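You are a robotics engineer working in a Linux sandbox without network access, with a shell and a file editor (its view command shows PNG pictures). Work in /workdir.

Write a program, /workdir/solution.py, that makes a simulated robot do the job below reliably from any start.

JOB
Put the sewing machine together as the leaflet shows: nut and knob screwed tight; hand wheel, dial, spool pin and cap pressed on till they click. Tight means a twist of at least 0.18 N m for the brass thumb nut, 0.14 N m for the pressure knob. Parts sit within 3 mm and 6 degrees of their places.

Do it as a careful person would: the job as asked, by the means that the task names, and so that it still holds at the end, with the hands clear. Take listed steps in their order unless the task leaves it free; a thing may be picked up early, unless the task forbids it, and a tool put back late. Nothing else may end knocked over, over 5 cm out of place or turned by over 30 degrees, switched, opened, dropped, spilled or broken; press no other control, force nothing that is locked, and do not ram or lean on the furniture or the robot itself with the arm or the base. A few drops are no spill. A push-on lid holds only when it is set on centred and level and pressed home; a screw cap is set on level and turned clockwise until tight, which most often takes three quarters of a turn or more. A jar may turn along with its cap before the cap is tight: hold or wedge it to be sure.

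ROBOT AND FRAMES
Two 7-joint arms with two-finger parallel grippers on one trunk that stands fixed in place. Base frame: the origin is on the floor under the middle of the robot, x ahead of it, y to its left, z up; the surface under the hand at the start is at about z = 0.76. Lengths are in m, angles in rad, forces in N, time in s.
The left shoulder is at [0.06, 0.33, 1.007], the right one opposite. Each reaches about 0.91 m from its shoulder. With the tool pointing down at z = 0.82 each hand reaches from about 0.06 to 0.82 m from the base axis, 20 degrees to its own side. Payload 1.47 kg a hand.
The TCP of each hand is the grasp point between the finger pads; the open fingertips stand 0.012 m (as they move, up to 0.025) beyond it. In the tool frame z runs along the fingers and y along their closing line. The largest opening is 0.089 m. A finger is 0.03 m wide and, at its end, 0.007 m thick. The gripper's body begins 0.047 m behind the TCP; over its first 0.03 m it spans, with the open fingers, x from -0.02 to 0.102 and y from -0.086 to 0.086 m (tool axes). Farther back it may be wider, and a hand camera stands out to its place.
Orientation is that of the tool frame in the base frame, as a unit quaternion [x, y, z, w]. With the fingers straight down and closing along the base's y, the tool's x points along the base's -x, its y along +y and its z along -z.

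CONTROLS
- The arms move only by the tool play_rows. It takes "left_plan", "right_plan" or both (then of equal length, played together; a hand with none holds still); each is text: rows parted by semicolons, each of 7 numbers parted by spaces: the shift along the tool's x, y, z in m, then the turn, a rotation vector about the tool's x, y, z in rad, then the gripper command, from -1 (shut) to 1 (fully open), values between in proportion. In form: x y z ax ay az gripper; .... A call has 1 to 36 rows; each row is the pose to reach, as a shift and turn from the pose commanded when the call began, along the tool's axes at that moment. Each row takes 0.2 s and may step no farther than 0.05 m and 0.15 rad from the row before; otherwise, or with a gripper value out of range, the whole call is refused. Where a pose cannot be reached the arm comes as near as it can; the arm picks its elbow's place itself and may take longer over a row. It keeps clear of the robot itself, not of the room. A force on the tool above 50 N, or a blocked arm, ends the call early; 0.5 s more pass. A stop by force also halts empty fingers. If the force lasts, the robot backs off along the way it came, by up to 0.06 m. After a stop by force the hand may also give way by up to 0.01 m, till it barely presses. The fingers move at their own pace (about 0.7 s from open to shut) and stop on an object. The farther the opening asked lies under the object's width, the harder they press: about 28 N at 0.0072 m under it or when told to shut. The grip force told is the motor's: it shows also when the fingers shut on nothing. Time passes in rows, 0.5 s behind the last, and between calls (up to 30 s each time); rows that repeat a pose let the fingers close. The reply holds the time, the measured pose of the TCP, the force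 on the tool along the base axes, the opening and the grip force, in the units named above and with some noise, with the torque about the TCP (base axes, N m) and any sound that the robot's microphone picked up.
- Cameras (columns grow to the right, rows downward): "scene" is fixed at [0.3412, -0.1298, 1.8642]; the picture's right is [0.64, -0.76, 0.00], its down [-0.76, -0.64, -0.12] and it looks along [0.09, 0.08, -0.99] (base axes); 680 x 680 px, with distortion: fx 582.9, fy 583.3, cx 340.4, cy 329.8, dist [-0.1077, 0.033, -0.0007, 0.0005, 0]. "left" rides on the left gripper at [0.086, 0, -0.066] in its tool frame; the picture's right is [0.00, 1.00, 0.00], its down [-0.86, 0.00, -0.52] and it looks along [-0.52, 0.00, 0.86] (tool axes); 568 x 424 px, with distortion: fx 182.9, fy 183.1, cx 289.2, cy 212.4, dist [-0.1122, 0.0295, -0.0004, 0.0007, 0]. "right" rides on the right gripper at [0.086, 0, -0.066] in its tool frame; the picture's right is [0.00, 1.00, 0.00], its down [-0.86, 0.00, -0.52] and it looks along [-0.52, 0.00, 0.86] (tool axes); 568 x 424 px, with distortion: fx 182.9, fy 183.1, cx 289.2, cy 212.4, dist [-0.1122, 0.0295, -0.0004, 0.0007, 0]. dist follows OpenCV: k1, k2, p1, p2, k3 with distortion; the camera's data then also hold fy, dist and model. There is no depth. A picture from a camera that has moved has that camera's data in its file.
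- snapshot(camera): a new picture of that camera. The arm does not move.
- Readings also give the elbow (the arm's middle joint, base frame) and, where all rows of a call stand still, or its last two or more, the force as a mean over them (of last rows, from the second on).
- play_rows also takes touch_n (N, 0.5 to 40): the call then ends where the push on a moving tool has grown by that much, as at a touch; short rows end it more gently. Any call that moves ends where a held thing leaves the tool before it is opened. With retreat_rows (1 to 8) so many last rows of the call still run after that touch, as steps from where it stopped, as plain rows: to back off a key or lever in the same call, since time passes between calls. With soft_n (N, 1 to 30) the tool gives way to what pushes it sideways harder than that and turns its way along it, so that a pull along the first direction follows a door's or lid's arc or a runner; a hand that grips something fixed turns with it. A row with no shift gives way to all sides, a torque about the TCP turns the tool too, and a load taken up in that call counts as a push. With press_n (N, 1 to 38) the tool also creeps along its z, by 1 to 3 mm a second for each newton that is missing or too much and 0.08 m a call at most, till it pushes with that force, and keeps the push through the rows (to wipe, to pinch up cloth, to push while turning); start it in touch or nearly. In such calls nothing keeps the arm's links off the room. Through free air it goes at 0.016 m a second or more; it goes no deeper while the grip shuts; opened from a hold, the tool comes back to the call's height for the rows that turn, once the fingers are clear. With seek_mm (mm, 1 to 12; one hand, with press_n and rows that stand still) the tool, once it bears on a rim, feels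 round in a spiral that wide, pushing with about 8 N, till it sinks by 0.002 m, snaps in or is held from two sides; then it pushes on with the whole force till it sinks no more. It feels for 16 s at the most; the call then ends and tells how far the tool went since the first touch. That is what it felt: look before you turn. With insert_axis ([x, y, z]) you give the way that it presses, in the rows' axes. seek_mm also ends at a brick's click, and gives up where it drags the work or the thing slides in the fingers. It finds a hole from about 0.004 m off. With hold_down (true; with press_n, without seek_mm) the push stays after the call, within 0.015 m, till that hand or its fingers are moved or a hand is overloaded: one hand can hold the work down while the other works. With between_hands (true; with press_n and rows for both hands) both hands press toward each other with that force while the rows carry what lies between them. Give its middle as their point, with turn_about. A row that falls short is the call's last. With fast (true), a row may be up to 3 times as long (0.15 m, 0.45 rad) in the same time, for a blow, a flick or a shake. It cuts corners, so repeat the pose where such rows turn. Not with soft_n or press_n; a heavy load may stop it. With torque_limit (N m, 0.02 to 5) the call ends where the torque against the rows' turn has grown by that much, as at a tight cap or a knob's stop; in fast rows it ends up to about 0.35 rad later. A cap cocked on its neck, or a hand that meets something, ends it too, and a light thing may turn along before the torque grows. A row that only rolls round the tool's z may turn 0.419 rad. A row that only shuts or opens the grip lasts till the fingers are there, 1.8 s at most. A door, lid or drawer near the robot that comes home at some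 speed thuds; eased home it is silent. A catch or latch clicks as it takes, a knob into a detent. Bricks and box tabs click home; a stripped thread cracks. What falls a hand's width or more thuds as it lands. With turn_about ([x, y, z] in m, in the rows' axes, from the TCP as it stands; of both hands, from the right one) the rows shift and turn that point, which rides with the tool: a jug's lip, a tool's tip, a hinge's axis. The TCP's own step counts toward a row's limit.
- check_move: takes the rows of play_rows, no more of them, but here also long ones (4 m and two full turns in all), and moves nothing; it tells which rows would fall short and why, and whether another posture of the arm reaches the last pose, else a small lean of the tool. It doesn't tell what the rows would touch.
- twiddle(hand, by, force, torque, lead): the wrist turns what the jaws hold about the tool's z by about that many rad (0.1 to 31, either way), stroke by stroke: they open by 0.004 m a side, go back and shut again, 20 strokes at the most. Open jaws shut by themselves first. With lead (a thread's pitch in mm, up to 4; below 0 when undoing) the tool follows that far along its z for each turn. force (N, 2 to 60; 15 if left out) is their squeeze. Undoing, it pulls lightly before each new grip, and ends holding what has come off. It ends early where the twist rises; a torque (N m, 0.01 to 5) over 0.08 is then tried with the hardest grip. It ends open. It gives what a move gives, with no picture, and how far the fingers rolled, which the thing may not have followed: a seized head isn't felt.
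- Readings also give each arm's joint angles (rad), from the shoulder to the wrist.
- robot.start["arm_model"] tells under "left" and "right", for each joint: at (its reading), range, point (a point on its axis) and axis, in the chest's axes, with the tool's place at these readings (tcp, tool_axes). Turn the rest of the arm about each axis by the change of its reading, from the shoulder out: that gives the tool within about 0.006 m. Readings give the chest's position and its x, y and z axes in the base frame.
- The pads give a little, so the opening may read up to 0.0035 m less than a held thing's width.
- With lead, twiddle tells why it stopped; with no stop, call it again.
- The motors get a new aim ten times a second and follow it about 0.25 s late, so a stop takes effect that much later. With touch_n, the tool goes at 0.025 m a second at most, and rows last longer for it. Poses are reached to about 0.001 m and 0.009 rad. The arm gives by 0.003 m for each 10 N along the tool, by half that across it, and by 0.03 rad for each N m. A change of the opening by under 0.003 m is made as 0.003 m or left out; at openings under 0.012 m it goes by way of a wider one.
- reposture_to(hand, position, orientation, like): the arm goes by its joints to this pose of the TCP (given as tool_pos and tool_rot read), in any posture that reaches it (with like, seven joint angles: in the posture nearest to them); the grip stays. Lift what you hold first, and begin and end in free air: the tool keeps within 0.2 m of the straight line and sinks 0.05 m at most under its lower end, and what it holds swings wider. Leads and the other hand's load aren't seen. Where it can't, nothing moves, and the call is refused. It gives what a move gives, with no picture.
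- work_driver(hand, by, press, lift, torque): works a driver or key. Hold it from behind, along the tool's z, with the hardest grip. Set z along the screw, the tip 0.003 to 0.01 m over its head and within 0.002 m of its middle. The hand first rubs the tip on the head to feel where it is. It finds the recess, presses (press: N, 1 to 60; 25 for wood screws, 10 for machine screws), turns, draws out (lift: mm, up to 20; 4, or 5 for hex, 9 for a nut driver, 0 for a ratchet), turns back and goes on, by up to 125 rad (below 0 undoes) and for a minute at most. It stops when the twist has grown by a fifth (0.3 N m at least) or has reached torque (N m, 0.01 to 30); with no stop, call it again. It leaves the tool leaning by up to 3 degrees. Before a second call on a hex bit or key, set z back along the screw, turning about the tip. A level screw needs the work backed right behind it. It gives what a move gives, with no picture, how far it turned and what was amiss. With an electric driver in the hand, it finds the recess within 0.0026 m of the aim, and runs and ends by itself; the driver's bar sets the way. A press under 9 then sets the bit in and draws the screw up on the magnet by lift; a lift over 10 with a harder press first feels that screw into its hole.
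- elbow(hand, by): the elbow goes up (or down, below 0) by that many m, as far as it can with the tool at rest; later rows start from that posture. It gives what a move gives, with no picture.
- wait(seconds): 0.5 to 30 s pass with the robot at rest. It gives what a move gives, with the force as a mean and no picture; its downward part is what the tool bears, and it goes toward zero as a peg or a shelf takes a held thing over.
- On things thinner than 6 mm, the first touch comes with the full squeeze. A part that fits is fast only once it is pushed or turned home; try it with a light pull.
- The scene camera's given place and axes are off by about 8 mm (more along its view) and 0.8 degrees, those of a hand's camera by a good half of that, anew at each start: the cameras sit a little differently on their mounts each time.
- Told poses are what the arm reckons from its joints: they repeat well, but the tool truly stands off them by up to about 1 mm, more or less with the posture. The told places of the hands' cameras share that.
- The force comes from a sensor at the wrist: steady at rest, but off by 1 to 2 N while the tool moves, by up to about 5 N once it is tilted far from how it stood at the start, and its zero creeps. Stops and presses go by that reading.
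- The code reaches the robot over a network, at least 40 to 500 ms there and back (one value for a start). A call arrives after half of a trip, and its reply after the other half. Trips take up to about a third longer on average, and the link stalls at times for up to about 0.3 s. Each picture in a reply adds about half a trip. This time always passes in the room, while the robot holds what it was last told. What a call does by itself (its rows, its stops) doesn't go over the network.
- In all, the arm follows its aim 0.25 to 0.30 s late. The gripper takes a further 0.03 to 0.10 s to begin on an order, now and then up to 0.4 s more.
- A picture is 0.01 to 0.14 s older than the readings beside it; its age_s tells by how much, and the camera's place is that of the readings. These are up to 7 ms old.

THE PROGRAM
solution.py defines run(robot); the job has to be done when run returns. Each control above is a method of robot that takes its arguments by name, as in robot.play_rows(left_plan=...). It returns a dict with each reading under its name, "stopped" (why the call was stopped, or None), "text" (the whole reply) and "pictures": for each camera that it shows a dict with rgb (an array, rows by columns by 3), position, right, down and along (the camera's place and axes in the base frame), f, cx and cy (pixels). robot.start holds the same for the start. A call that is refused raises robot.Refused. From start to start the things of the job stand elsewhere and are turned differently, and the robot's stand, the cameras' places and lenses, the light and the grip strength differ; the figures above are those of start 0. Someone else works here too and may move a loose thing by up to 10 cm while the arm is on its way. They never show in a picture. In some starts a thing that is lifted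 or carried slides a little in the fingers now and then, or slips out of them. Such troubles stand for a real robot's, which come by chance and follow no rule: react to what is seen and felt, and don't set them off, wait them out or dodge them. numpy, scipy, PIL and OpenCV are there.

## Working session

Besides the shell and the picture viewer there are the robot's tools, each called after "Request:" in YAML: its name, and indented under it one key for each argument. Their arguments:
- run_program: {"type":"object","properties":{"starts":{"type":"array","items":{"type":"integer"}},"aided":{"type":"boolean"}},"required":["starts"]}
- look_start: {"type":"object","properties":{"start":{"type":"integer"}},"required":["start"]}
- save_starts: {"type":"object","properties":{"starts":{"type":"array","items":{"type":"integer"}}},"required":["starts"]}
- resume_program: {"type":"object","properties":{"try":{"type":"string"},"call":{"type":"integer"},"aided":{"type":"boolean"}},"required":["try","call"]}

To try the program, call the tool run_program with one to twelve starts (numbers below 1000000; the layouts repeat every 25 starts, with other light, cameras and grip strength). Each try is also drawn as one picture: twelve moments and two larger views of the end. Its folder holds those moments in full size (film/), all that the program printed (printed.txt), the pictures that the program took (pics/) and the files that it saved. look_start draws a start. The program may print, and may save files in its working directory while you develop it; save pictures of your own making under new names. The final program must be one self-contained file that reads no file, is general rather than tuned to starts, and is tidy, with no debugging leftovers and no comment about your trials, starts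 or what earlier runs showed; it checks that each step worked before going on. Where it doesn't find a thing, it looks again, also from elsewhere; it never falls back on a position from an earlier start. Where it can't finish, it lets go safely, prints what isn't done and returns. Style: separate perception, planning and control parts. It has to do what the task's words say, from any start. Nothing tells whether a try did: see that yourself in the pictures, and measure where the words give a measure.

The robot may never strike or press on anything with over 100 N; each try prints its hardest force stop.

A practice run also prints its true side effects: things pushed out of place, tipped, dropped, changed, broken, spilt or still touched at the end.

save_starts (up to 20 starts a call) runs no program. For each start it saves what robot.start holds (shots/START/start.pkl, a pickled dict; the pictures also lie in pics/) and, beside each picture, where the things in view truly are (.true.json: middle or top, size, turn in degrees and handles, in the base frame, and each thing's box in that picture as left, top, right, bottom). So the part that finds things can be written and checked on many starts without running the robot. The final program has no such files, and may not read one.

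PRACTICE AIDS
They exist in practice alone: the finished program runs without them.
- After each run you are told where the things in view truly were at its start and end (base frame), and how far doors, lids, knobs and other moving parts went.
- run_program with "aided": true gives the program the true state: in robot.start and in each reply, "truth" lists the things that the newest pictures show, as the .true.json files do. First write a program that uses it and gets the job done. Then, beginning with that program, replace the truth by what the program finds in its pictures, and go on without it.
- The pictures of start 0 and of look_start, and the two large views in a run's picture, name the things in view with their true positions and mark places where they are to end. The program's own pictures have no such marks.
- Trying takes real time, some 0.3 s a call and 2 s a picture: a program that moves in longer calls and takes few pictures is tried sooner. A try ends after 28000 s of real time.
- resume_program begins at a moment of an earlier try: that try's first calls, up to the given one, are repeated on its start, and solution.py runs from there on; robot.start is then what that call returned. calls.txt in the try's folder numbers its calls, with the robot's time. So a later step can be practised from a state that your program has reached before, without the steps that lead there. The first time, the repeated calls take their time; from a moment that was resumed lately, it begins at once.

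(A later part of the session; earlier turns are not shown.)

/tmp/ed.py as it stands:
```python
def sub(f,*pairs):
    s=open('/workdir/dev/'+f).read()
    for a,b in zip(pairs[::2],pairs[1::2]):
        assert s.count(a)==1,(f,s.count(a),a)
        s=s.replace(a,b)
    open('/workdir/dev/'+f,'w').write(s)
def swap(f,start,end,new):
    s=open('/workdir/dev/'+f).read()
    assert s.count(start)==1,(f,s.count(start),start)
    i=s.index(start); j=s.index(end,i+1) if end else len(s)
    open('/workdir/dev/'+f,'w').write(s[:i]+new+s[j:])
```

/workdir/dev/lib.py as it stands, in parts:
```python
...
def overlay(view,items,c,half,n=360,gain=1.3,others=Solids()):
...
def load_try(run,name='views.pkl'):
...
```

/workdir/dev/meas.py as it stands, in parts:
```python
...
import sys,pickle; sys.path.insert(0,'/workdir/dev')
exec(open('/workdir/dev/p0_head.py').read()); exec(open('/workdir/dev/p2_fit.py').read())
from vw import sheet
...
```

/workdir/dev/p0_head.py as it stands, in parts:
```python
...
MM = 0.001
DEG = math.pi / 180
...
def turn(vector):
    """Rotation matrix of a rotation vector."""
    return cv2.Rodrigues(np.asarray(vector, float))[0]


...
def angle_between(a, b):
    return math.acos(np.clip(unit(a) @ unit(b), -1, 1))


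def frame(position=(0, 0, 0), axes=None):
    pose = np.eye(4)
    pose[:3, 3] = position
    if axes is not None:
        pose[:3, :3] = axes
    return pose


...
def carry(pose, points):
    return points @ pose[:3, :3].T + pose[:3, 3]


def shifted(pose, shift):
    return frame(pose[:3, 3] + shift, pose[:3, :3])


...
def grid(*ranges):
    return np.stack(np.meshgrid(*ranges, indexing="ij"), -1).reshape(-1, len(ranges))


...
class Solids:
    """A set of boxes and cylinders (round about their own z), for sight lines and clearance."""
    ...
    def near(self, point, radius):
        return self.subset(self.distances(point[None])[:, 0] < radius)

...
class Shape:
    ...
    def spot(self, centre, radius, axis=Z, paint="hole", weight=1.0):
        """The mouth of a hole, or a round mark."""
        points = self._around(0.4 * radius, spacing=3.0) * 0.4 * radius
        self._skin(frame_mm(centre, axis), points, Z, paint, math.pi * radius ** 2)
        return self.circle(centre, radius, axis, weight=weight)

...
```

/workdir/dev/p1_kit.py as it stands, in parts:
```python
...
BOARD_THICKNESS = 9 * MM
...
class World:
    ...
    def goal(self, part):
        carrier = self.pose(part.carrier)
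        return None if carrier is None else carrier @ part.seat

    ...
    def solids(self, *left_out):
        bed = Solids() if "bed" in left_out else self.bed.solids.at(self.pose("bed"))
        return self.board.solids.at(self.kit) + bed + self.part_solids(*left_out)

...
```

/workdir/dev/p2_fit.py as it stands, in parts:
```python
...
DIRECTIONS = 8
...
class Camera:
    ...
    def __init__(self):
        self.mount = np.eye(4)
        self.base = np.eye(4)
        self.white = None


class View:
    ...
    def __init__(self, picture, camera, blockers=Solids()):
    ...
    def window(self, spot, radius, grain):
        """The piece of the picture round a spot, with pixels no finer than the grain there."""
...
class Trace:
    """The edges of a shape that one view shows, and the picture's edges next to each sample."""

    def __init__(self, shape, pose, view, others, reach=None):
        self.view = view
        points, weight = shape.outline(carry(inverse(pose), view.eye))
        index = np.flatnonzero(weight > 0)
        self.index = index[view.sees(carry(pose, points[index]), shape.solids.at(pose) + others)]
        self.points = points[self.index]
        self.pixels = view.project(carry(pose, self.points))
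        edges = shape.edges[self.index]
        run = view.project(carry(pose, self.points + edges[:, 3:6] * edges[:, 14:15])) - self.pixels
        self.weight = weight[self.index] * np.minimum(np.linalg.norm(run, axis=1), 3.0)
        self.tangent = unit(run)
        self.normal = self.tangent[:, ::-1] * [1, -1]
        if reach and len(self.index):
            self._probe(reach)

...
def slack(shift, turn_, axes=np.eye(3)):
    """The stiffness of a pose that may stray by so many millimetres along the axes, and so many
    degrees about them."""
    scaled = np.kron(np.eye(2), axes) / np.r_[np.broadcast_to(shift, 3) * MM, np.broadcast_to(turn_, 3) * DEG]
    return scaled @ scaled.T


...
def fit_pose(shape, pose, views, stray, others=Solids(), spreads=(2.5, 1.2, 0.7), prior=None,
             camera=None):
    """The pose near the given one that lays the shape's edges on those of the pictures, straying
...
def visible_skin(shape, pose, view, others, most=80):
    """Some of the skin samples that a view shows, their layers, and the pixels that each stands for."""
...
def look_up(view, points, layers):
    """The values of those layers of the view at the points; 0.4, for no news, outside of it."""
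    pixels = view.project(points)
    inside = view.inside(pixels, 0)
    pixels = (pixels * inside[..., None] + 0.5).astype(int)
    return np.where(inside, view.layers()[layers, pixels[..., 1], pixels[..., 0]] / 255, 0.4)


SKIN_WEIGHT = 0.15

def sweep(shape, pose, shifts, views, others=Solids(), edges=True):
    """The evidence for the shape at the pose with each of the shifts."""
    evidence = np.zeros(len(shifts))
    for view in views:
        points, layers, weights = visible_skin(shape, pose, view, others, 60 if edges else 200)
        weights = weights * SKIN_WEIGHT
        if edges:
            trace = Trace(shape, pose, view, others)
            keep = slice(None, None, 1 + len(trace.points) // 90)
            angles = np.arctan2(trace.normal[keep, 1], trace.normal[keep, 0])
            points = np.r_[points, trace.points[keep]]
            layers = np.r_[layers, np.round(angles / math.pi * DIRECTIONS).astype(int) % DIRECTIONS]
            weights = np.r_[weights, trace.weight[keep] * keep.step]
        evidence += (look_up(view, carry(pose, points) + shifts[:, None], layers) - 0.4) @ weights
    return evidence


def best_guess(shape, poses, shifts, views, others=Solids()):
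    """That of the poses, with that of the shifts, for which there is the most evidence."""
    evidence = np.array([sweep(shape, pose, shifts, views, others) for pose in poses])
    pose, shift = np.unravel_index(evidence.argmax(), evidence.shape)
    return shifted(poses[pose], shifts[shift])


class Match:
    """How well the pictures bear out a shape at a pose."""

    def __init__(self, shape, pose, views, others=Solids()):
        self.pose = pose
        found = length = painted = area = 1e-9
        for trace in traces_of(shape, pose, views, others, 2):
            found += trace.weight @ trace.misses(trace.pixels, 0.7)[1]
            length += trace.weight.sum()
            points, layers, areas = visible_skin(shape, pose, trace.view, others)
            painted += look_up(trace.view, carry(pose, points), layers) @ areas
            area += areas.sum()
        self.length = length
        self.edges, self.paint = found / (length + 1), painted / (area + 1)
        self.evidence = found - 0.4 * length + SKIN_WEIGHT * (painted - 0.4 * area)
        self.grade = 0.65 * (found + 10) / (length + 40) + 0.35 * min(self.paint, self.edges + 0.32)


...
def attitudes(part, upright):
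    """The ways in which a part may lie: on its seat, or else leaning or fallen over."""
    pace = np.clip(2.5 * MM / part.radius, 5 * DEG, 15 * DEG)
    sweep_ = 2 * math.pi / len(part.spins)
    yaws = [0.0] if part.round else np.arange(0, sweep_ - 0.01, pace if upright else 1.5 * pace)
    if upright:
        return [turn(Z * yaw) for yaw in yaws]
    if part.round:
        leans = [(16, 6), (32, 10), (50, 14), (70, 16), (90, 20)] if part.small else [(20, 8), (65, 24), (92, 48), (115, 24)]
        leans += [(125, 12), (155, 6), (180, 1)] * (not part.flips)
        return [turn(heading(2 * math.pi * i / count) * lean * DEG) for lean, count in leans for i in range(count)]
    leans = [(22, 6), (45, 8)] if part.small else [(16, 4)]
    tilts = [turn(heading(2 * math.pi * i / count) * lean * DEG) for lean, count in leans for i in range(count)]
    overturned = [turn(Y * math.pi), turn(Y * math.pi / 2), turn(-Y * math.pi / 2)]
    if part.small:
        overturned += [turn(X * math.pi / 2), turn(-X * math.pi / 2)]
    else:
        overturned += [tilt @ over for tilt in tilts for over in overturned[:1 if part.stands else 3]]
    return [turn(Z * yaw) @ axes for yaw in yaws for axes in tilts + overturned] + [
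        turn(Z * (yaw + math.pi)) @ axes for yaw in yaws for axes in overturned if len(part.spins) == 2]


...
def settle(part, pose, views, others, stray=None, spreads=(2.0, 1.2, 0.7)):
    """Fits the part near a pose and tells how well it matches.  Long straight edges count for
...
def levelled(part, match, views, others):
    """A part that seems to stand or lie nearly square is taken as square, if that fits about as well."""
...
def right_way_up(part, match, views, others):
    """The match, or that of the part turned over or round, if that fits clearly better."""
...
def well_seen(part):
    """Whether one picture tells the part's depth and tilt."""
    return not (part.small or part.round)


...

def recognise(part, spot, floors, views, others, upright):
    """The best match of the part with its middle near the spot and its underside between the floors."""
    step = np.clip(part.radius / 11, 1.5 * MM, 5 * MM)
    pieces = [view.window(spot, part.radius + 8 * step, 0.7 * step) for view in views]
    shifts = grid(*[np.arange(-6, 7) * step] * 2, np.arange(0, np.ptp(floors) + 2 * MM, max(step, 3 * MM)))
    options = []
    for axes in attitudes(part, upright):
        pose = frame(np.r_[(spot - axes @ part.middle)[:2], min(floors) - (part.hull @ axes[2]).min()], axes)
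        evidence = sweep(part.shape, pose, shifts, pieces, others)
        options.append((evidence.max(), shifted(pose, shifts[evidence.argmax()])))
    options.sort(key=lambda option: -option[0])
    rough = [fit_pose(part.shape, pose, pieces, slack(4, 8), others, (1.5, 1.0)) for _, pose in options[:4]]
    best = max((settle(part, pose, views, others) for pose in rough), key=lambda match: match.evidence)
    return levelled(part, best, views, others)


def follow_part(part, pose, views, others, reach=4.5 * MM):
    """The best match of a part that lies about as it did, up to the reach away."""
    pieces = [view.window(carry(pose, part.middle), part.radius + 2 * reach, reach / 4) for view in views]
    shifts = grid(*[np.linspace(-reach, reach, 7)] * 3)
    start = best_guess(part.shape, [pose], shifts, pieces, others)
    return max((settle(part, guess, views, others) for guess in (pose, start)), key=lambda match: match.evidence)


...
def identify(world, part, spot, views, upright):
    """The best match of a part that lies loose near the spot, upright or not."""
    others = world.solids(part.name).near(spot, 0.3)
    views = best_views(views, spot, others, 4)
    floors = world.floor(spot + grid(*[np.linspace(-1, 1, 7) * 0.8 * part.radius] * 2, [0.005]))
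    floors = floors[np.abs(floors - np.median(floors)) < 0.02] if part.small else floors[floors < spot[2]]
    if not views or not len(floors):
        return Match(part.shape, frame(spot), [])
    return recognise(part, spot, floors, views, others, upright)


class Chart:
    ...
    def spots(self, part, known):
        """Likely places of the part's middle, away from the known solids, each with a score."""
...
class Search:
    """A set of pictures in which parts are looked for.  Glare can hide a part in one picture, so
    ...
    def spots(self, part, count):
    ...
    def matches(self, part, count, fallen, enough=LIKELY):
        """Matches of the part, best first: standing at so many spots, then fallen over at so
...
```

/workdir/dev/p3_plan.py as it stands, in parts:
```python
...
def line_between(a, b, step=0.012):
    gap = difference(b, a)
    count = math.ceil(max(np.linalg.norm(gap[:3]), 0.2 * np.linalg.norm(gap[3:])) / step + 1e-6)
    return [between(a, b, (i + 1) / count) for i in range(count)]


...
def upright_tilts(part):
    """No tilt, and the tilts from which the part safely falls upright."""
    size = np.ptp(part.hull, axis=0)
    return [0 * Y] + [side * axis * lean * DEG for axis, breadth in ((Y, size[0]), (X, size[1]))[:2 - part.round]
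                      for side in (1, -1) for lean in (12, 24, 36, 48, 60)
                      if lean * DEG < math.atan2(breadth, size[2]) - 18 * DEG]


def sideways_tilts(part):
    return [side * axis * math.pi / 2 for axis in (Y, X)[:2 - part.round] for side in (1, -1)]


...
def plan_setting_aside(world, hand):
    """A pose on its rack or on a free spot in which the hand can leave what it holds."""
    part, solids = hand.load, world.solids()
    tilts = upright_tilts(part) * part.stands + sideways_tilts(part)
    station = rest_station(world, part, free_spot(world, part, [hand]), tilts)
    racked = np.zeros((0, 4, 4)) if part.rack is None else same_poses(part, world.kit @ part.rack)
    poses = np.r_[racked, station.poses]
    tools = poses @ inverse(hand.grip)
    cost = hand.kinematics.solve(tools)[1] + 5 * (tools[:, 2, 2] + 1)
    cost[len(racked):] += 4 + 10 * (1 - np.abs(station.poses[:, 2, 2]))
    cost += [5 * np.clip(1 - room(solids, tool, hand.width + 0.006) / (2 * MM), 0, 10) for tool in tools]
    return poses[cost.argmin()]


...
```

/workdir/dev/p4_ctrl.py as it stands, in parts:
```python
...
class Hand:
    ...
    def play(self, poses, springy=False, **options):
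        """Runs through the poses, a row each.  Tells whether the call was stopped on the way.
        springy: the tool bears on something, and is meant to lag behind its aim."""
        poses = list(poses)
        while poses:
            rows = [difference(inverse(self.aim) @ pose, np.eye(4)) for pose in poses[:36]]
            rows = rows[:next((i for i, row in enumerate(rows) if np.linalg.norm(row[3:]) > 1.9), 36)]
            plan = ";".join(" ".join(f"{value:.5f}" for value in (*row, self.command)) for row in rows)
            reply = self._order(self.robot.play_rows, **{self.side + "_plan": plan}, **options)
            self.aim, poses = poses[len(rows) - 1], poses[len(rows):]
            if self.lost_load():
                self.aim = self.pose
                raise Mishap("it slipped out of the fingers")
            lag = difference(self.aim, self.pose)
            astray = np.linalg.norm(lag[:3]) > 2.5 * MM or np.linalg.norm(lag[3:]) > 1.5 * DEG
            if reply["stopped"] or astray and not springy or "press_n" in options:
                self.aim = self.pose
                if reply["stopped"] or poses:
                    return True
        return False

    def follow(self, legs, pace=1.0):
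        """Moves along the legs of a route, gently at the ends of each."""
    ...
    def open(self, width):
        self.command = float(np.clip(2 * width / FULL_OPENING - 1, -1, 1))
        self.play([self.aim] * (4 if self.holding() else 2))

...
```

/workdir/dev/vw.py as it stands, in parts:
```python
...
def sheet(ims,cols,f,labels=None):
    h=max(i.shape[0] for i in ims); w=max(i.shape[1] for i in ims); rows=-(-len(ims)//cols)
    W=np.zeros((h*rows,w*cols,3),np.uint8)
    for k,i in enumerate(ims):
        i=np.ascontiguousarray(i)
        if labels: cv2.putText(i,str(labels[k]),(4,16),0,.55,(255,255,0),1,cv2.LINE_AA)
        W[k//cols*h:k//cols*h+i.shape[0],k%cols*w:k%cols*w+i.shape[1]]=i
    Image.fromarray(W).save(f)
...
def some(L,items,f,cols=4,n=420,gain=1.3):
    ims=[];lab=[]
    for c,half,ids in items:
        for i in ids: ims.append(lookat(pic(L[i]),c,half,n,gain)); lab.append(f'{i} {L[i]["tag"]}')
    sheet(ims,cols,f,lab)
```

```bash
cd /workdir; cat > /tmp/e6.py <<'EOF'
exec(open('/tmp/ed.py').read())
sub('p2_fit.py',"def __init__(self, shape, pose, view, others, reach=None):","def __init__(self, shape, pose, view, others, reach=None, stride=1):",
"index = np.flatnonzero(weight > 0)\n","index = np.flatnonzero(weight > 0)[::stride]\n",
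"self.weight = weight[self.index] * np.minimum(","self.weight = stride * weight[self.index] * np.minimum(")
swap('p2_fit.py',"def sweep(","def best_guess(",'''def sweep(shape, pose, shifts, views, others=Solids(), hasty=False):
    """The evidence for the shape at the pose with each of the shifts."""
    evidence = np.zeros(len(shifts))
    for view in views:
        points, layers, weights = visible_skin(shape, pose, view, others, 16 if hasty else 60)
        trace = Trace(shape, pose, view, others, stride=1 + hasty * len(shape.edges) // 60)
        keep = slice(None, None, 1 + len(trace.points) // 90)
        angles = np.arctan2(trace.normal[keep, 1], trace.normal[keep, 0])
        points = np.r_[points, trace.points[keep]]
        layers = np.r_[layers, np.round(angles / math.pi * DIRECTIONS).astype(int) % DIRECTIONS]
        weights = np.r_[weights * SKIN_WEIGHT * (1 + 2 * hasty), trace.weight[keep] * keep.step]
        evidence += (look_up(view, carry(pose, points) + shifts[:, None], layers) - 0.4) @ weights
    return evidence


def best_guesses(shape, poses, shifts, views, others, count, hasty=False):
    """Those of the poses, each with that of the shifts, for which there is the most evidence."""
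    evidence = np.array([sweep(shape, pose, shifts, views, others, hasty) for pose in poses])
    return [shifted(poses[i], shifts[evidence[i].argmax()]) for i in np.argsort(-evidence.max(1))[:count]]


''')
swap('p2_fit.py',"def best_guess(","class Match:",'''def best_guess(shape, poses, shifts, views, others=Solids()):
    return best_guesses(shape, poses, shifts, views, others, 1)[0]


''')
swap('p2_fit.py',"def recognise(","def follow_part(",'''def recognise(part, spot, floors, views, others, upright):
    """The best match of the part with its middle near the spot and its underside between the
    floors.  Of the many ways in which a large part may have fallen, a hasty pass picks some."""
    step = np.clip(part.radius / 11, 1.5 * MM, 5 * MM)
    poses = [frame(np.r_[(spot - axes @ part.middle)[:2], min(floors) - (part.hull @ axes[2]).min()], axes)
             for axes in attitudes(part, upright)]
    shifts = grid(*[np.arange(-6, 7) * step] * 2, np.arange(0, np.ptp(floors) + 2 * MM, max(step, 3 * MM)))
    if well_seen(part) and not upright:
        leap = part.radius / 9
        pieces = [view.window(spot, part.radius + 6 * leap, 0.7 * leap) for view in views[:3]]
        shifts = grid(*[np.arange(-4, 5) * leap] * 2, np.arange(0, np.ptp(floors) + 2 * MM, 1.3 * leap))
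        poses = best_guesses(part.shape, poses, shifts, pieces, others.near(spot, 1.5 * part.radius), 40, True)
        shifts = grid(*[np.arange(-2, 3) * step] * 3)
    pieces = [view.window(spot, (1.3 if well_seen(part) else 1) * part.radius + 8 * step, 0.7 * step) for view in views]
    rough = [fit_pose(part.shape, pose, pieces, slack(4, 8), others, (3.0, 1.5, 1.0)[upright or not well_seen(part):])
             for pose in best_guesses(part.shape, poses, shifts, pieces, others, 4)]
    best = max((settle(part, pose, views, others) for pose in rough), key=lambda match: match.evidence)
    return levelled(part, best, views, others)


''')
sub('p2_fit.py',"floors[floors < spot[2]]\n","floors[floors < spot[2]]\n    if not (upright or part.small or part.stands or part.round):\n        floors = world.kit[2, 3] + np.array([-BOARD_THICKNESS, 0.065])\n",
"leans = [(22, 6), (45, 8)] if part.small else [(16, 4)]","leans = [(22, 6), (45, 8)] if part.small else [(16, 4), (38, 4)][:1 + part.stands]")
swap('p4_ctrl.py',"            astray = np.linalg.norm(lag[:3]) > 2.5","        return False\n\n    def follow(",'''            astray = max(np.linalg.norm(lag[:3]) / (2.5 * MM), np.linalg.norm(lag[3:]) / (1.5 * DEG))
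            if reply["stopped"] or astray > 1 and not springy or "press_n" in options:
                missed, self.aim = self.aim, self.pose
                if reply["stopped"] or poses and astray > 6:
                    return True
                poses = poses and line_between(self.aim, missed) + poses
''')
sub('p3_plan.py',"upright_tilts(part) * part.stands + sideways_tilts(part)","(upright_tilts(part) if part.stands else []) + sideways_tilts(part)")
EOF
python /tmp/e6.py; cat > /tmp/t53.py <<'EOF'
exec(open('/workdir/dev/lib.py').read())
import os
cases=[('023_start148','machine arm',150,181,190),('023_start148','machine arm',215,235,243),('023_start149','machine arm',108,127,137),('023_start127','machine arm',113,113,120),('023_start127','machine arm',113,136,145),('023_start125','needle plate',75,75,82),('023_start125','needle plate',75,95,103),('023_start146','needle plate',76,76,83),('021_start108','top cover',0,223,235),('023_start125','top cover',373,373,379)]
for i in map(int,sys.argv[1:]):
    run,name,st,n0,n1=cases[i]
    _,V=load_try(run)
    sts=sorted(int(f.split('_')[-1][:-4]) for f in glob.glob(f'/workdir/runs/{run}/state_*.pkl')); s=max(x for x in sts if x<=n0+1)
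    a,n=load_try(run,f'state_{s}.pkl'); w=a.world; p=w.parts[name]; p.pose=None; p.handled=True
    views=[v for k,v in V.items() if n0<k<=n1]
    T=[t for v in views for t in v.truth if t['name']==name]; T=T[-1] if T else None
    t=time.process_time(); S=Search(w,views); sp=S.spots(p,12)
    print(run,name,len(views),'true',T and (T['centre'],T['tilt']),'spot dist',T and [round(np.linalg.norm((x-T['centre'])[:2])/MM) for x,_ in sp],flush=True)
    M=S.matches(p,12,5)
    print('    ',[(round(m.grade,2),T and round(np.linalg.norm(carry(m.pose,p.middle)-T['centre'])/MM),round(angle_between(m.pose[:3,2],Z)/DEG)) for m in M[:4]],f'{time.process_time()-t:.0f}s',flush=True)
EOF
export OMP_NUM_THREADS=1; (timeout 500 python /tmp/t53.py 0 1 2 3 4 > /tmp/o1.txt 2>&1 &) ; timeout 500 python /tmp/t53.py 5 6 7 8 9 > /tmp/o2.txt 2>&1; sleep 5; cat /tmp/o1.txt /tmp/o2.txt | sed 's/np.float64//g'
```

```text
023_start148 machine arm 4 true ([0.695, 0.244, 0.825], 172) spot dist [40, 376, 377, 302, 356, 308, 350]
     [((0.74), 2, 172), ((0.15), 368, 4), ((0.11), 333, 6), ((0.09), 308, 0)] 39s
023_start148 machine arm 4 true ([0.518, 0.345, 0.796], 90) spot dist [3, 373]
     [((0.7), 1, 91), ((0.13), 332, 1)] 24s
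023_start149 machine arm 4 true ([0.479, 0.397, 0.793], 90) spot dist [787, 433, 789, 488, 592]
023_start125 needle plate 3 true ([0.521, 0.109, 0.801], 37) spot dist [5, 89, 228, 240, 213, 158, 249, 248, 178, 263]
     [((0.71), 1, 37), ((0.49), 260, 0), ((0.33), 212, 0), ((0.25), 190, 0)] 35s
023_start125 needle plate 4 true ([0.521, 0.109, 0.801], 37) spot dist [286, 283, 14, 273, 215, 323, 181, 284, 274, 250, 165, 310]
     [((0.75), 2, 38), ((0.44), 290, 16), ((0.31), 191, 28), ((0.27), 237, 0)] 35s
023_start146 needle plate 3 true ([0.477, 0.204, 0.817], 0) spot dist [181, 2, 228, 210, 270, 37, 263, 98, 178, 107, 75, 53]
     [((0.73), 46, 0), ((0.5), 200, 0), ((0.45), 79, 8), ((0.16), 121, 4)] 24s
021_start108 top cover 5 true ([0.392, 0.089, 0.778], 173) spot dist [2, 318, 211, 231, 136, 132, 188, 333, 315, 175]
     [((0.73), 17, 7)] 11s
023_start125 top cover 3 true ([0.357, -0.125, 0.788], 19) spot dist [6, 218, 209, 264, 92, 96, 243, 109, 191, 263, 106, 169]
     [((0.8), 1, 19)] 9s
```

```bash
cd /workdir; export OMP_NUM_THREADS=1; cat > /tmp/t54.py <<'EOF'
exec(open('/tmp/t53.py').read().split("for i in map")[0])
ims=[]
for i in (7,8):
    run,name,st,n0,n1=cases[i]
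    _,V=load_try(run)
    sts=sorted(int(f.split('_')[-1][:-4]) for f in glob.glob(f'/workdir/runs/{run}/state_*.pkl')); s=max(x for x in sts if x<=n0+1)
    a,n=load_try(run,f'state_{s}.pkl'); w=a.world; p=w.parts[name]; p.pose=None; p.handled=True
    views=[v for k,v in V.items() if n0<k<=n1]
    m=Search(w,views).matches(p,12,5)[0]; others=w.solids(name)
    r=right_way_up(p,m,views[:3],others)
    print(m.grade,m.evidence,carry(m.pose,p.middle)/MM,'->',r.grade,r.evidence,carry(r.pose,p.middle)/MM,angle_between(r.pose[:3,2],Z)/DEG)
    ims+=[overlay(v,[(p.shape,r.pose)],carry(r.pose,p.middle),.11,400,others=others) for v in views[:3]]
sheet(ims,3,'/tmp/a.png')
EOF
python /tmp/t54.py; sleep 60; cat /tmp/o1.txt| sed 's/np.float64//g' | tail -7
```

```text
0.7258112215719672 135.4503138686571 [499.11 201.63 776.43] -> 0.24144886686430728 231.14641136873564 [496.83 201.37 783.19] 171.50342726464805
0.7269045782617741 2388.0685560492125 [392.6   86.34 795.27] -> 0.7269045782617741 2388.0685560492125 [392.6   86.34 795.27] 7.182477943075929
023_start148 machine arm 4 true ([0.695, 0.244, 0.825], 172) spot dist [40, 376, 377, 302, 356, 308, 350]
     [((0.74), 2, 172), ((0.15), 368, 4), ((0.11), 333, 6), ((0.09), 308, 0)] 39s
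023_start148 machine arm 4 true ([0.518, 0.345, 0.796], 90) spot dist [3, 373]
     [((0.7), 1, 91), ((0.13), 332, 1)] 24s
023_start149 machine arm 4 true ([0.479, 0.397, 0.793], 90) spot dist [787, 433, 789, 488, 592]
     [((0.27), 530, 17), ((0.21), 742, 82), ((0.19), 405, 85)] 88s
023_start127 machine arm 3 true ([0.731, -0.094, 0.855], 90) spot dist [58, 150, 427, 381, 340, 346]
```

View /tmp/a.png

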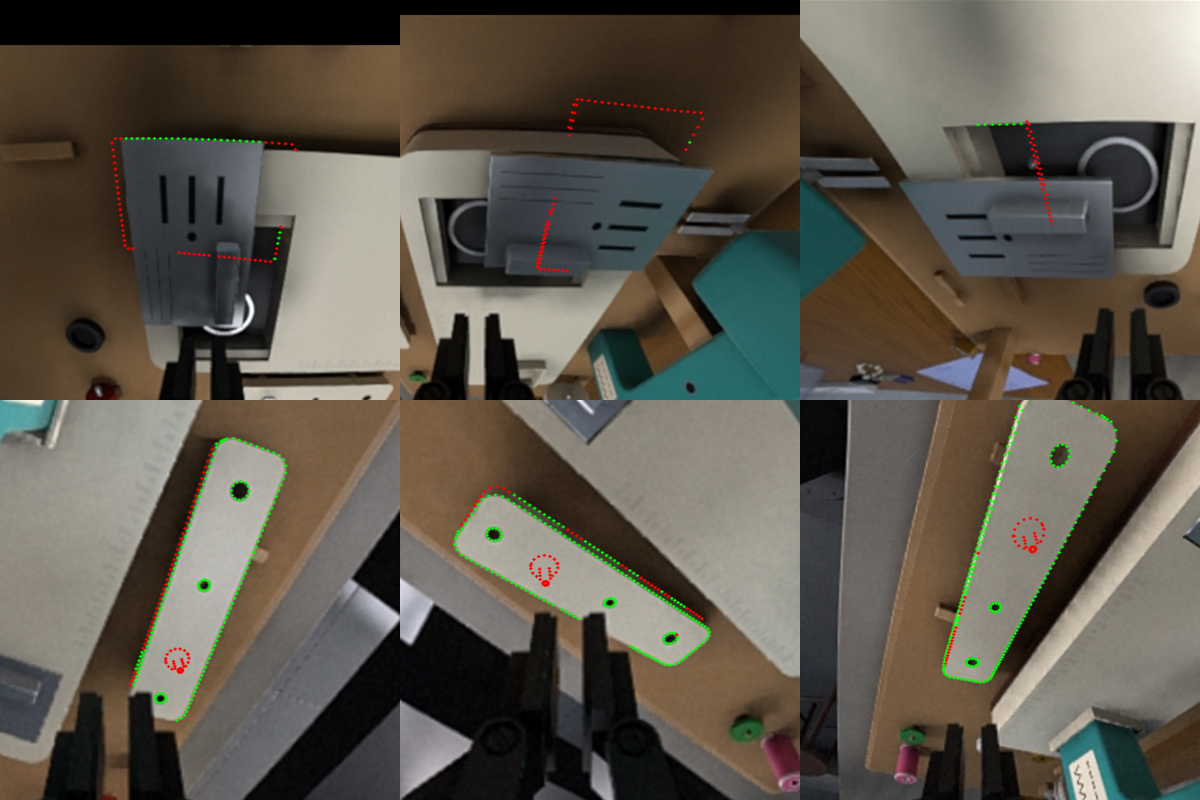

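```bash
cd /workdir; export OMP_NUM_THREADS=1; pkill -f t53.py; cat > /tmp/t55.py <<'EOF'
exec(open('/workdir/dev/lib.py').read())
import re,os
for run in sys.argv[1:]:
    _,V=load_try(run)
    sts=sorted(int(f.split('_')[-1][:-4]) for f in glob.glob(f'/workdir/runs/{run}/state_*.pkl'))
    seen=0
    for l in open(f'/workdir/runs/{run}/printed.txt',errors='ignore'):
        m=re.match(r'\[(\d+) .*examine (top cover|needle plate) (\d) ([\d.]+) .* at \[(.*?)\].*true tilt (\d+)',l)
        if not m or float(m[4])<.6: continue
        n=int(m[1]); s=max(x for x in sts if x<=n); a,_=load_try(run,f'state_{s}.pkl'); w=a.world; p=w.parts[m[2]]
        views=[v for k,v in V.items() if k<=n][-int(m[3]):]; c=np.array(m[5].split(),float)*MM
        if w.goal(p) is not None and np.linalg.norm(c-carry(w.goal(p),p.middle))<.01: continue
        others=w.solids(p.name).near(c,.4)
        if p.pose is not None and np.linalg.norm(carry(p.pose,p.middle)-c)<.005: match=follow_part(p,p.pose,views,others)
        else:
            if seen>1: continue
            seen+=1; match=identify(w,p,c,views,True)
        about=frame(p.middle,turn(Z*math.pi))@frame(-p.middle)
        R=[match]+[levelled(p,settle(p,match.pose@ch,views,others),views,others) for ch in (p.flip,about,about@p.flip)]
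        print(run,n,p.name,'tt',m[6],'len',round(match.length),' '.join(f'(g{r.grade:.2f} z{r.pose[2,2]:.1f} {((r.evidence-.2*r.length)-(match.evidence-.2*match.length))/match.length:+.3f} e{r.edges:.2f})' for r in R),flush=True)
EOF
(timeout 400 python /tmp/t55.py 021_start108 021_start103 021_start110 021_start112 020_start76 > /tmp/o1.txt 2>&1 &) ; timeout 400 python /tmp/t55.py 023_start140 023_start130 023_start132 023_start147 021_start113 > /tmp/o2.txt 2>&1; sleep 20; cat /tmp/o1.txt /tmp/o2.txt
```

```text
021_start108 152 needle plate tt 0 len 1225 (g0.75 z1.0 +0.000 e0.77) (g0.45 z-1.0 -0.183 e0.42) (g0.48 z1.0 -0.362 e0.45) (g0.45 z-1.0 -0.189 e0.42)
021_start108 212 top cover tt 0 len 1292 (g0.85 z1.0 +0.000 e0.92) (g0.44 z-1.0 -0.512 e0.41) (g0.74 z1.0 -0.204 e0.77) (g0.43 z-1.0 -0.536 e0.40)
021_start108 235 top cover tt 173 len 1172 (g0.73 z1.0 +0.000 e0.72) (g0.79 z-1.0 +0.084 e0.82) (g0.65 z1.0 -0.165 e0.63) (g0.67 z-1.0 -0.106 e0.65)
021_start108 276 top cover tt 174 len 1173 (g0.73 z1.0 +0.000 e0.73) (g0.64 z-1.0 -0.088 e0.61) (g0.66 z1.0 -0.128 e0.63) (g0.57 z-1.0 -0.173 e0.55)
021_start103 147 needle plate tt 0 len 1221 (g0.74 z1.0 +0.000 e0.75) (g0.44 z-1.0 -0.213 e0.42) (g0.46 z1.0 -0.340 e0.43) (g0.44 z-1.0 -0.210 e0.42)
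021_start103 255 top cover tt 0 len 1202 (g0.74 z1.0 +0.000 e0.78) (g0.76 z-1.0 +0.020 e0.81) (g0.63 z1.0 -0.237 e0.63) (g0.59 z-1.0 -0.229 e0.57)
021_start110 171 needle plate tt 0 len 2023 (g0.70 z1.0 +0.000 e0.69) (g0.48 z-1.0 -0.088 e0.45) (g0.47 z1.0 -0.254 e0.44) (g0.48 z-1.0 -0.095 e0.45)
021_start110 246 top cover tt 0 len 1880 (g0.71 z1.0 +0.000 e0.70) (g0.34 z-1.0 -0.428 e0.31) (g0.61 z1.0 -0.167 e0.58) (g0.34 z-1.0 -0.446 e0.31)
021_start112 150 needle plate tt 0 len 1337 (g0.76 z1.0 +0.000 e0.78) (g0.52 z-1.0 -0.140 e0.50) (g0.55 z1.0 -0.293 e0.52) (g0.52 z-1.0 -0.143 e0.50)
021_start112 214 top cover tt 20 len 1964 (g0.79 z0.9 +0.000 e0.81) (g0.36 z-1.0 -0.492 e0.33) (g0.68 z0.9 -0.213 e0.67) (g0.35 z-1.0 -0.526 e0.32)
020_start76 153 needle plate tt 6 len 1128 (g0.76 z1.0 +0.000 e0.78) (g0.30 z-1.0 -0.158 e0.27) (g0.56 z1.0 -0.259 e0.54) (g0.30 z-1.0 -0.150 e0.27)
020_start76 211 top cover tt 0 len 1187 (g0.80 z1.0 +0.000 e0.84) (g0.41 z-1.0 -0.581 e0.38) (g0.69 z1.0 -0.222 e0.69) (g0.40 z-1.0 -0.602 e0.37)
023_start140 61 needle plate tt 0 len 1327 (g0.75 z1.0 +0.000 e0.76) (g0.40 z-1.0 -0.310 e0.37) (g0.51 z1.0 -0.315 e0.48) (g0.45 z-1.0 -0.263 e0.43)
023_start140 78 needle plate tt 0 len 1314 (g0.82 z1.0 +0.000 e0.86) (g0.37 z-1.0 -0.264 e0.34) (g0.57 z1.0 -0.372 e0.54) (g0.37 z-1.0 -0.247 e0.34)
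023_start140 151 top cover tt 0 len 1188 (g0.78 z1.0 +0.000 e0.80) (g0.79 z-1.0 +0.005 e0.83) (g0.65 z1.0 -0.254 e0.64) (g0.60 z-1.0 -0.252 e0.58)
023_start140 172 top cover tt 5 len 1980 (g0.77 z1.0 +0.000 e0.78) (g0.29 z-1.0 -0.450 e0.26) (g0.65 z1.0 -0.234 e0.62) (g0.30 z-1.0 -0.438 e0.27)
023_start130 63 needle plate tt 0 len 2025 (g0.69 z1.0 +0.000 e0.67) (g0.30 z-1.0 -0.222 e0.27) (g0.45 z1.0 -0.280 e0.42) (g0.30 z-1.0 -0.217 e0.27)
023_start130 124 top cover tt 4 len 1255 (g0.84 z1.0 +0.000 e0.90) (g0.51 z-0.9 -0.334 e0.48) (g0.70 z1.0 -0.270 e0.72) (g0.48 z-0.9 -0.394 e0.46)
023_start130 141 top cover tt 4 len 1328 (g0.85 z1.0 +0.000 e0.92) (g0.45 z-1.0 -0.387 e0.42) (g0.73 z1.0 -0.237 e0.75) (g0.42 z-1.0 -0.441 e0.39)
023_start130 158 top cover tt 4 len 1173 (g0.86 z1.0 +0.000 e0.93) (g0.46 z-1.0 -0.575 e0.44) (g0.73 z1.0 -0.253 e0.76) (g0.46 z-1.0 -0.586 e0.43)
023_start132 64 needle plate tt 0 len 2017 (g0.71 z1.0 +0.000 e0.70) (g0.38 z-1.0 -0.310 e0.35) (g0.46 z1.0 -0.277 e0.43) (g0.37 z-1.0 -0.272 e0.34)
023_start132 146 top cover tt 13 len 1296 (g0.79 z1.0 +0.000 e0.82) (g0.36 z-1.0 -0.394 e0.33) (g0.66 z1.0 -0.252 e0.66) (g0.35 z-1.0 -0.423 e0.32)
023_start147 65 needle plate tt 0 len 2007 (g0.70 z1.0 +0.000 e0.67) (g0.37 z-1.0 -0.274 e0.34) (g0.44 z1.0 -0.283 e0.41) (g0.37 z-1.0 -0.267 e0.34)
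023_start147 135 top cover tt 16 len 1142 (g0.80 z1.0 +0.000 e0.84) (g0.49 z-0.9 -0.390 e0.46) (g0.71 z1.0 -0.178 e0.71) (g0.47 z-0.9 -0.429 e0.44)
023_start147 155 top cover tt 16 len 1877 (g0.69 z1.0 +0.000 e0.66) (g0.38 z-0.9 -0.262 e0.35) (g0.57 z1.0 -0.159 e0.54) (g0.36 z-0.9 -0.296 e0.33)
023_start147 175 top cover tt 16 len 1908 (g0.68 z1.0 +0.000 e0.65) (g0.30 z-1.0 -0.335 e0.26) (g0.56 z1.0 -0.141 e0.53) (g0.30 z-1.0 -0.328 e0.27)
021_start113 150 needle plate tt 0 len 1238 (g0.74 z1.0 +0.000 e0.75) (g0.41 z-1.0 -0.217 e0.38) (g0.49 z1.0 -0.326 e0.46) (g0.41 z-1.0 -0.216 e0.38)
021_start113 210 top cover tt 0 len 1282 (g0.77 z1.0 +0.000 e0.79) (g0.37 z-1.0 -0.370 e0.34) (g0.67 z1.0 -0.172 e0.66) (g0.35 z-1.0 -0.405 e0.32)
```

```bash
cd /workdir/dev; wc -l p*.py q_dev.py z_run.py; cat cfg.json; cat q_dev.py; cat z_run.py
```

```text
   359 p0_head.py
   373 p1_kit.py
   642 p2_fit.py
   501 p3_plan.py
   276 p4_ctrl.py
   545 p5_job.py
    84 q_dev.py
    14 z_run.py
  2794 total
{"until":"top cover","state":null,"skip":["bobbin case","feed dog","lower bobbin"],"drops":{"needle plate":1,"machine arm":0.8,"top cover":2}}


# ---- dev harness ----
import pickle, time, sys, types, os, json, traceback
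class _G: robot=None; n=0; truth=[]; t=0; views=[]; tag=''; drop=None; drops={}
def debug(*a):
    print(f'[{_G.n} t{_G.t:.0f} c{time.process_time():.0f}]',*[np.round(x, 2) if isinstance(x, (float, np.ndarray)) else x for x in a], flush=True)
def mmdeg(d): return np.round(np.r_[d[:3]*1e3,d[3:]/DEG],1)
_NAME={'cotton reel':'pink cotton reel','lower bobbin':'pink bobbin','winder bobbin':'pink bobbin'}
def truth(part,pose):
    c=carry(pose,part.middle); T=[t for t in _G.truth or [] if t['name']==_NAME.get(part.name,part.name)]
    mine=f'at {np.round(c*1e3,1)} tilt {angle_between(pose[:3,2],Z)/DEG:.1f}'
    if not T: return mine
    t=min(T,key=lambda t:np.linalg.norm(t['centre']-c)); return mine+f' ERR {np.round((c-t["centre"])*1e3,1)} true tilt {t["tilt"]}'
class Proxy:
    def __getattr__(s,name):
        if name.startswith('__'): raise AttributeError(name)
        f=getattr(_G.robot,name)
        if name in('start','Refused'): return f
        def call(**k):
            key=name=='play_rows' and _G.drop and _G.drop[0].side+'_plan'
            if key and key in k and _G.drop[0].load:
                rows=k[key].split(';'); i=max(int((_G.drop[1]-_G.t)/.2),0)
                if i<len(rows) and 'press_n' not in k:
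                    h=_G.drop[0]; _G.drop=None; op=min(2*(h.width+.008)/FULL_OPENING-1,1); pose=' '.join(rows[i].split()[:6])
                    k={key:';'.join(rows[:min(i,35)]+[f'{pose} {op:.4f}'])}; r=f(**k); _G.n+=1
                    debug('FORCED DROP',h.load.name,np.array(r[h.side+'_tool_pos']))
                    k={key:';'.join(['0 0 0 0 0 0 -1']*4)}
            r=f(**k); _G.n+=1; _G.t=r.get('t',_G.t)
            if name=='snapshot':
                tr=r.get('truth'); _G.truth=tr if isinstance(tr,list) else []
            with open('trace.txt','a') as o:
                o.write(f'#{_G.n} {name} '+str({a:(b if not a.endswith('plan') else f"{b.count(';')+1} rows .. "+b.split(';')[-1]) for a,b in k.items()})+'\n'+('' if name=='snapshot' else r['text'])+'\n')
            return r
        return call
_view=Hand._view
def _v(self,reply,trust):
    v=_view(self,reply,trust); v.n=_G.n; v.truth=_G.truth; v.side=self.side; v.load=self.load and self.load.name; v.grip=self.grip; f=open('views.bin','ab'); pickle.dump({k:(vars(x) if k=='blockers' else x) for k,x in vars(v).items() if k!='camera'},f); f.close(); return v
Hand._view=_v
_lift=Assembler.lift
def _l(self,hand,stroke):
    _G.drop=None; name=hand.load.name
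    if _G.drops.get(name,0)>0 and _G.final: _G.drops[name]-=1; _G.drop=(hand,_G.t+_G.rng.uniform(2,8.5))
    _lift(self,hand,stroke)
Assembler.lift=_l
_plan=Assembler.plan
def _p(self,*a):
    r=_plan(self,*a); _G.final=r[1]; _G.drop=None; return r
Assembler.plan=_p
_recover=Assembler.recover
def _r(self):
    _recover(self); _G.save('recovered')
Assembler.recover=_r
class _U(pickle.Unpickler):
    def find_class(s,m,n): return globals()[n] if n in globals() and m in(__name__,'solution','__main__','builtins') and n not in('object','list','dict','set') else super().find_class(m,n)
def run(robot):
    np.set_printoptions(precision=2,suppress=True,linewidth=200)
    if __name__ not in sys.modules or not hasattr(sys.modules[__name__],'Assembler'): sys.modules[__name__]=types.SimpleNamespace(**globals())
    _G.robot=robot; cfg=json.load(open('/workdir/dev/cfg.json'))
    def save(tag): pickle.dump((a,_G.n),open(f'state_{_G.n}.pkl','wb')); debug('== checkpoint',tag)
    _G.save=save; start=int(os.getcwd().split('start')[-1]); _G.rng=np.random.default_rng(start)
    _G.drops={k:int(v)+(_G.rng.random()<v%1) for k,v in cfg.get('drops',{}).items()}
    try:
        if 'arm_model' not in robot.start or robot.start.get('t',0)>1:
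            a,_G.n=_U(open('/workdir/runs/'+cfg['state'],'rb')).load()
            for new in kit_parts():
                old=a.world.parts.pop(new.name); new.pose,new.fitted,new.fast,new.handled,new.offered=old.pose,old.fitted,old.fast,old.handled,old.offered; a.world.parts[new.name]=new
            a.world.board,a.world.bed=board_shape(),bed_shape()
            for h,o in zip(a.hands,a.hands[::-1]): h.neighbour=Shape().box((-90, 140), (-115, 115), (-350, 60)).solids.at(o.rest)+Shape().cylinder((*o.kinematics.shoulder[:2] / MM, 0), 130, (600, 1300)).solids
        else:
            a=Assembler(Proxy()); a.prepare(); save('prepared')
        for part in a.world.parts.values():
            if not part.fitted and part.name not in cfg.get('skip',[]) and all(n=='bed' or a.world.parts[n].fitted for n in a.world.carriers(part)):
                debug('=====',part.name)
                try: a.install(part); save(part.name)
                except Trouble:
                    if not cfg.get('drops'): raise
                    debug('GAVE UP',part.name,sys.exc_info()[1]); a.withdraw(); save('gave up'); cfg['until']=cfg.get('until') or 'spool cap'
            if part.name==cfg.get('until'): break
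        else: a.inspect(); debug('ALL DONE')
    except Exception: traceback.print_exc(file=sys.stdout,limit=-3)
    try: a.withdraw()
    finally:
        pickle.dump((a,_G.views),open('views.pkl','wb')); print(' '*2500)


def run(robot):
    assembler = Assembler(robot)
    parts = assembler.world.parts.values()
    try:
        assembler.prepare()
        for part in parts:
            assembler.install(part)
        assembler.inspect()
        print("The sewing machine is put together.")
    except Exception as trouble:
        print(f"Could not finish ({trouble}). Not fitted:", ", ".join(part.name for part in parts if not part.fitted))
    assembler.withdraw()
```

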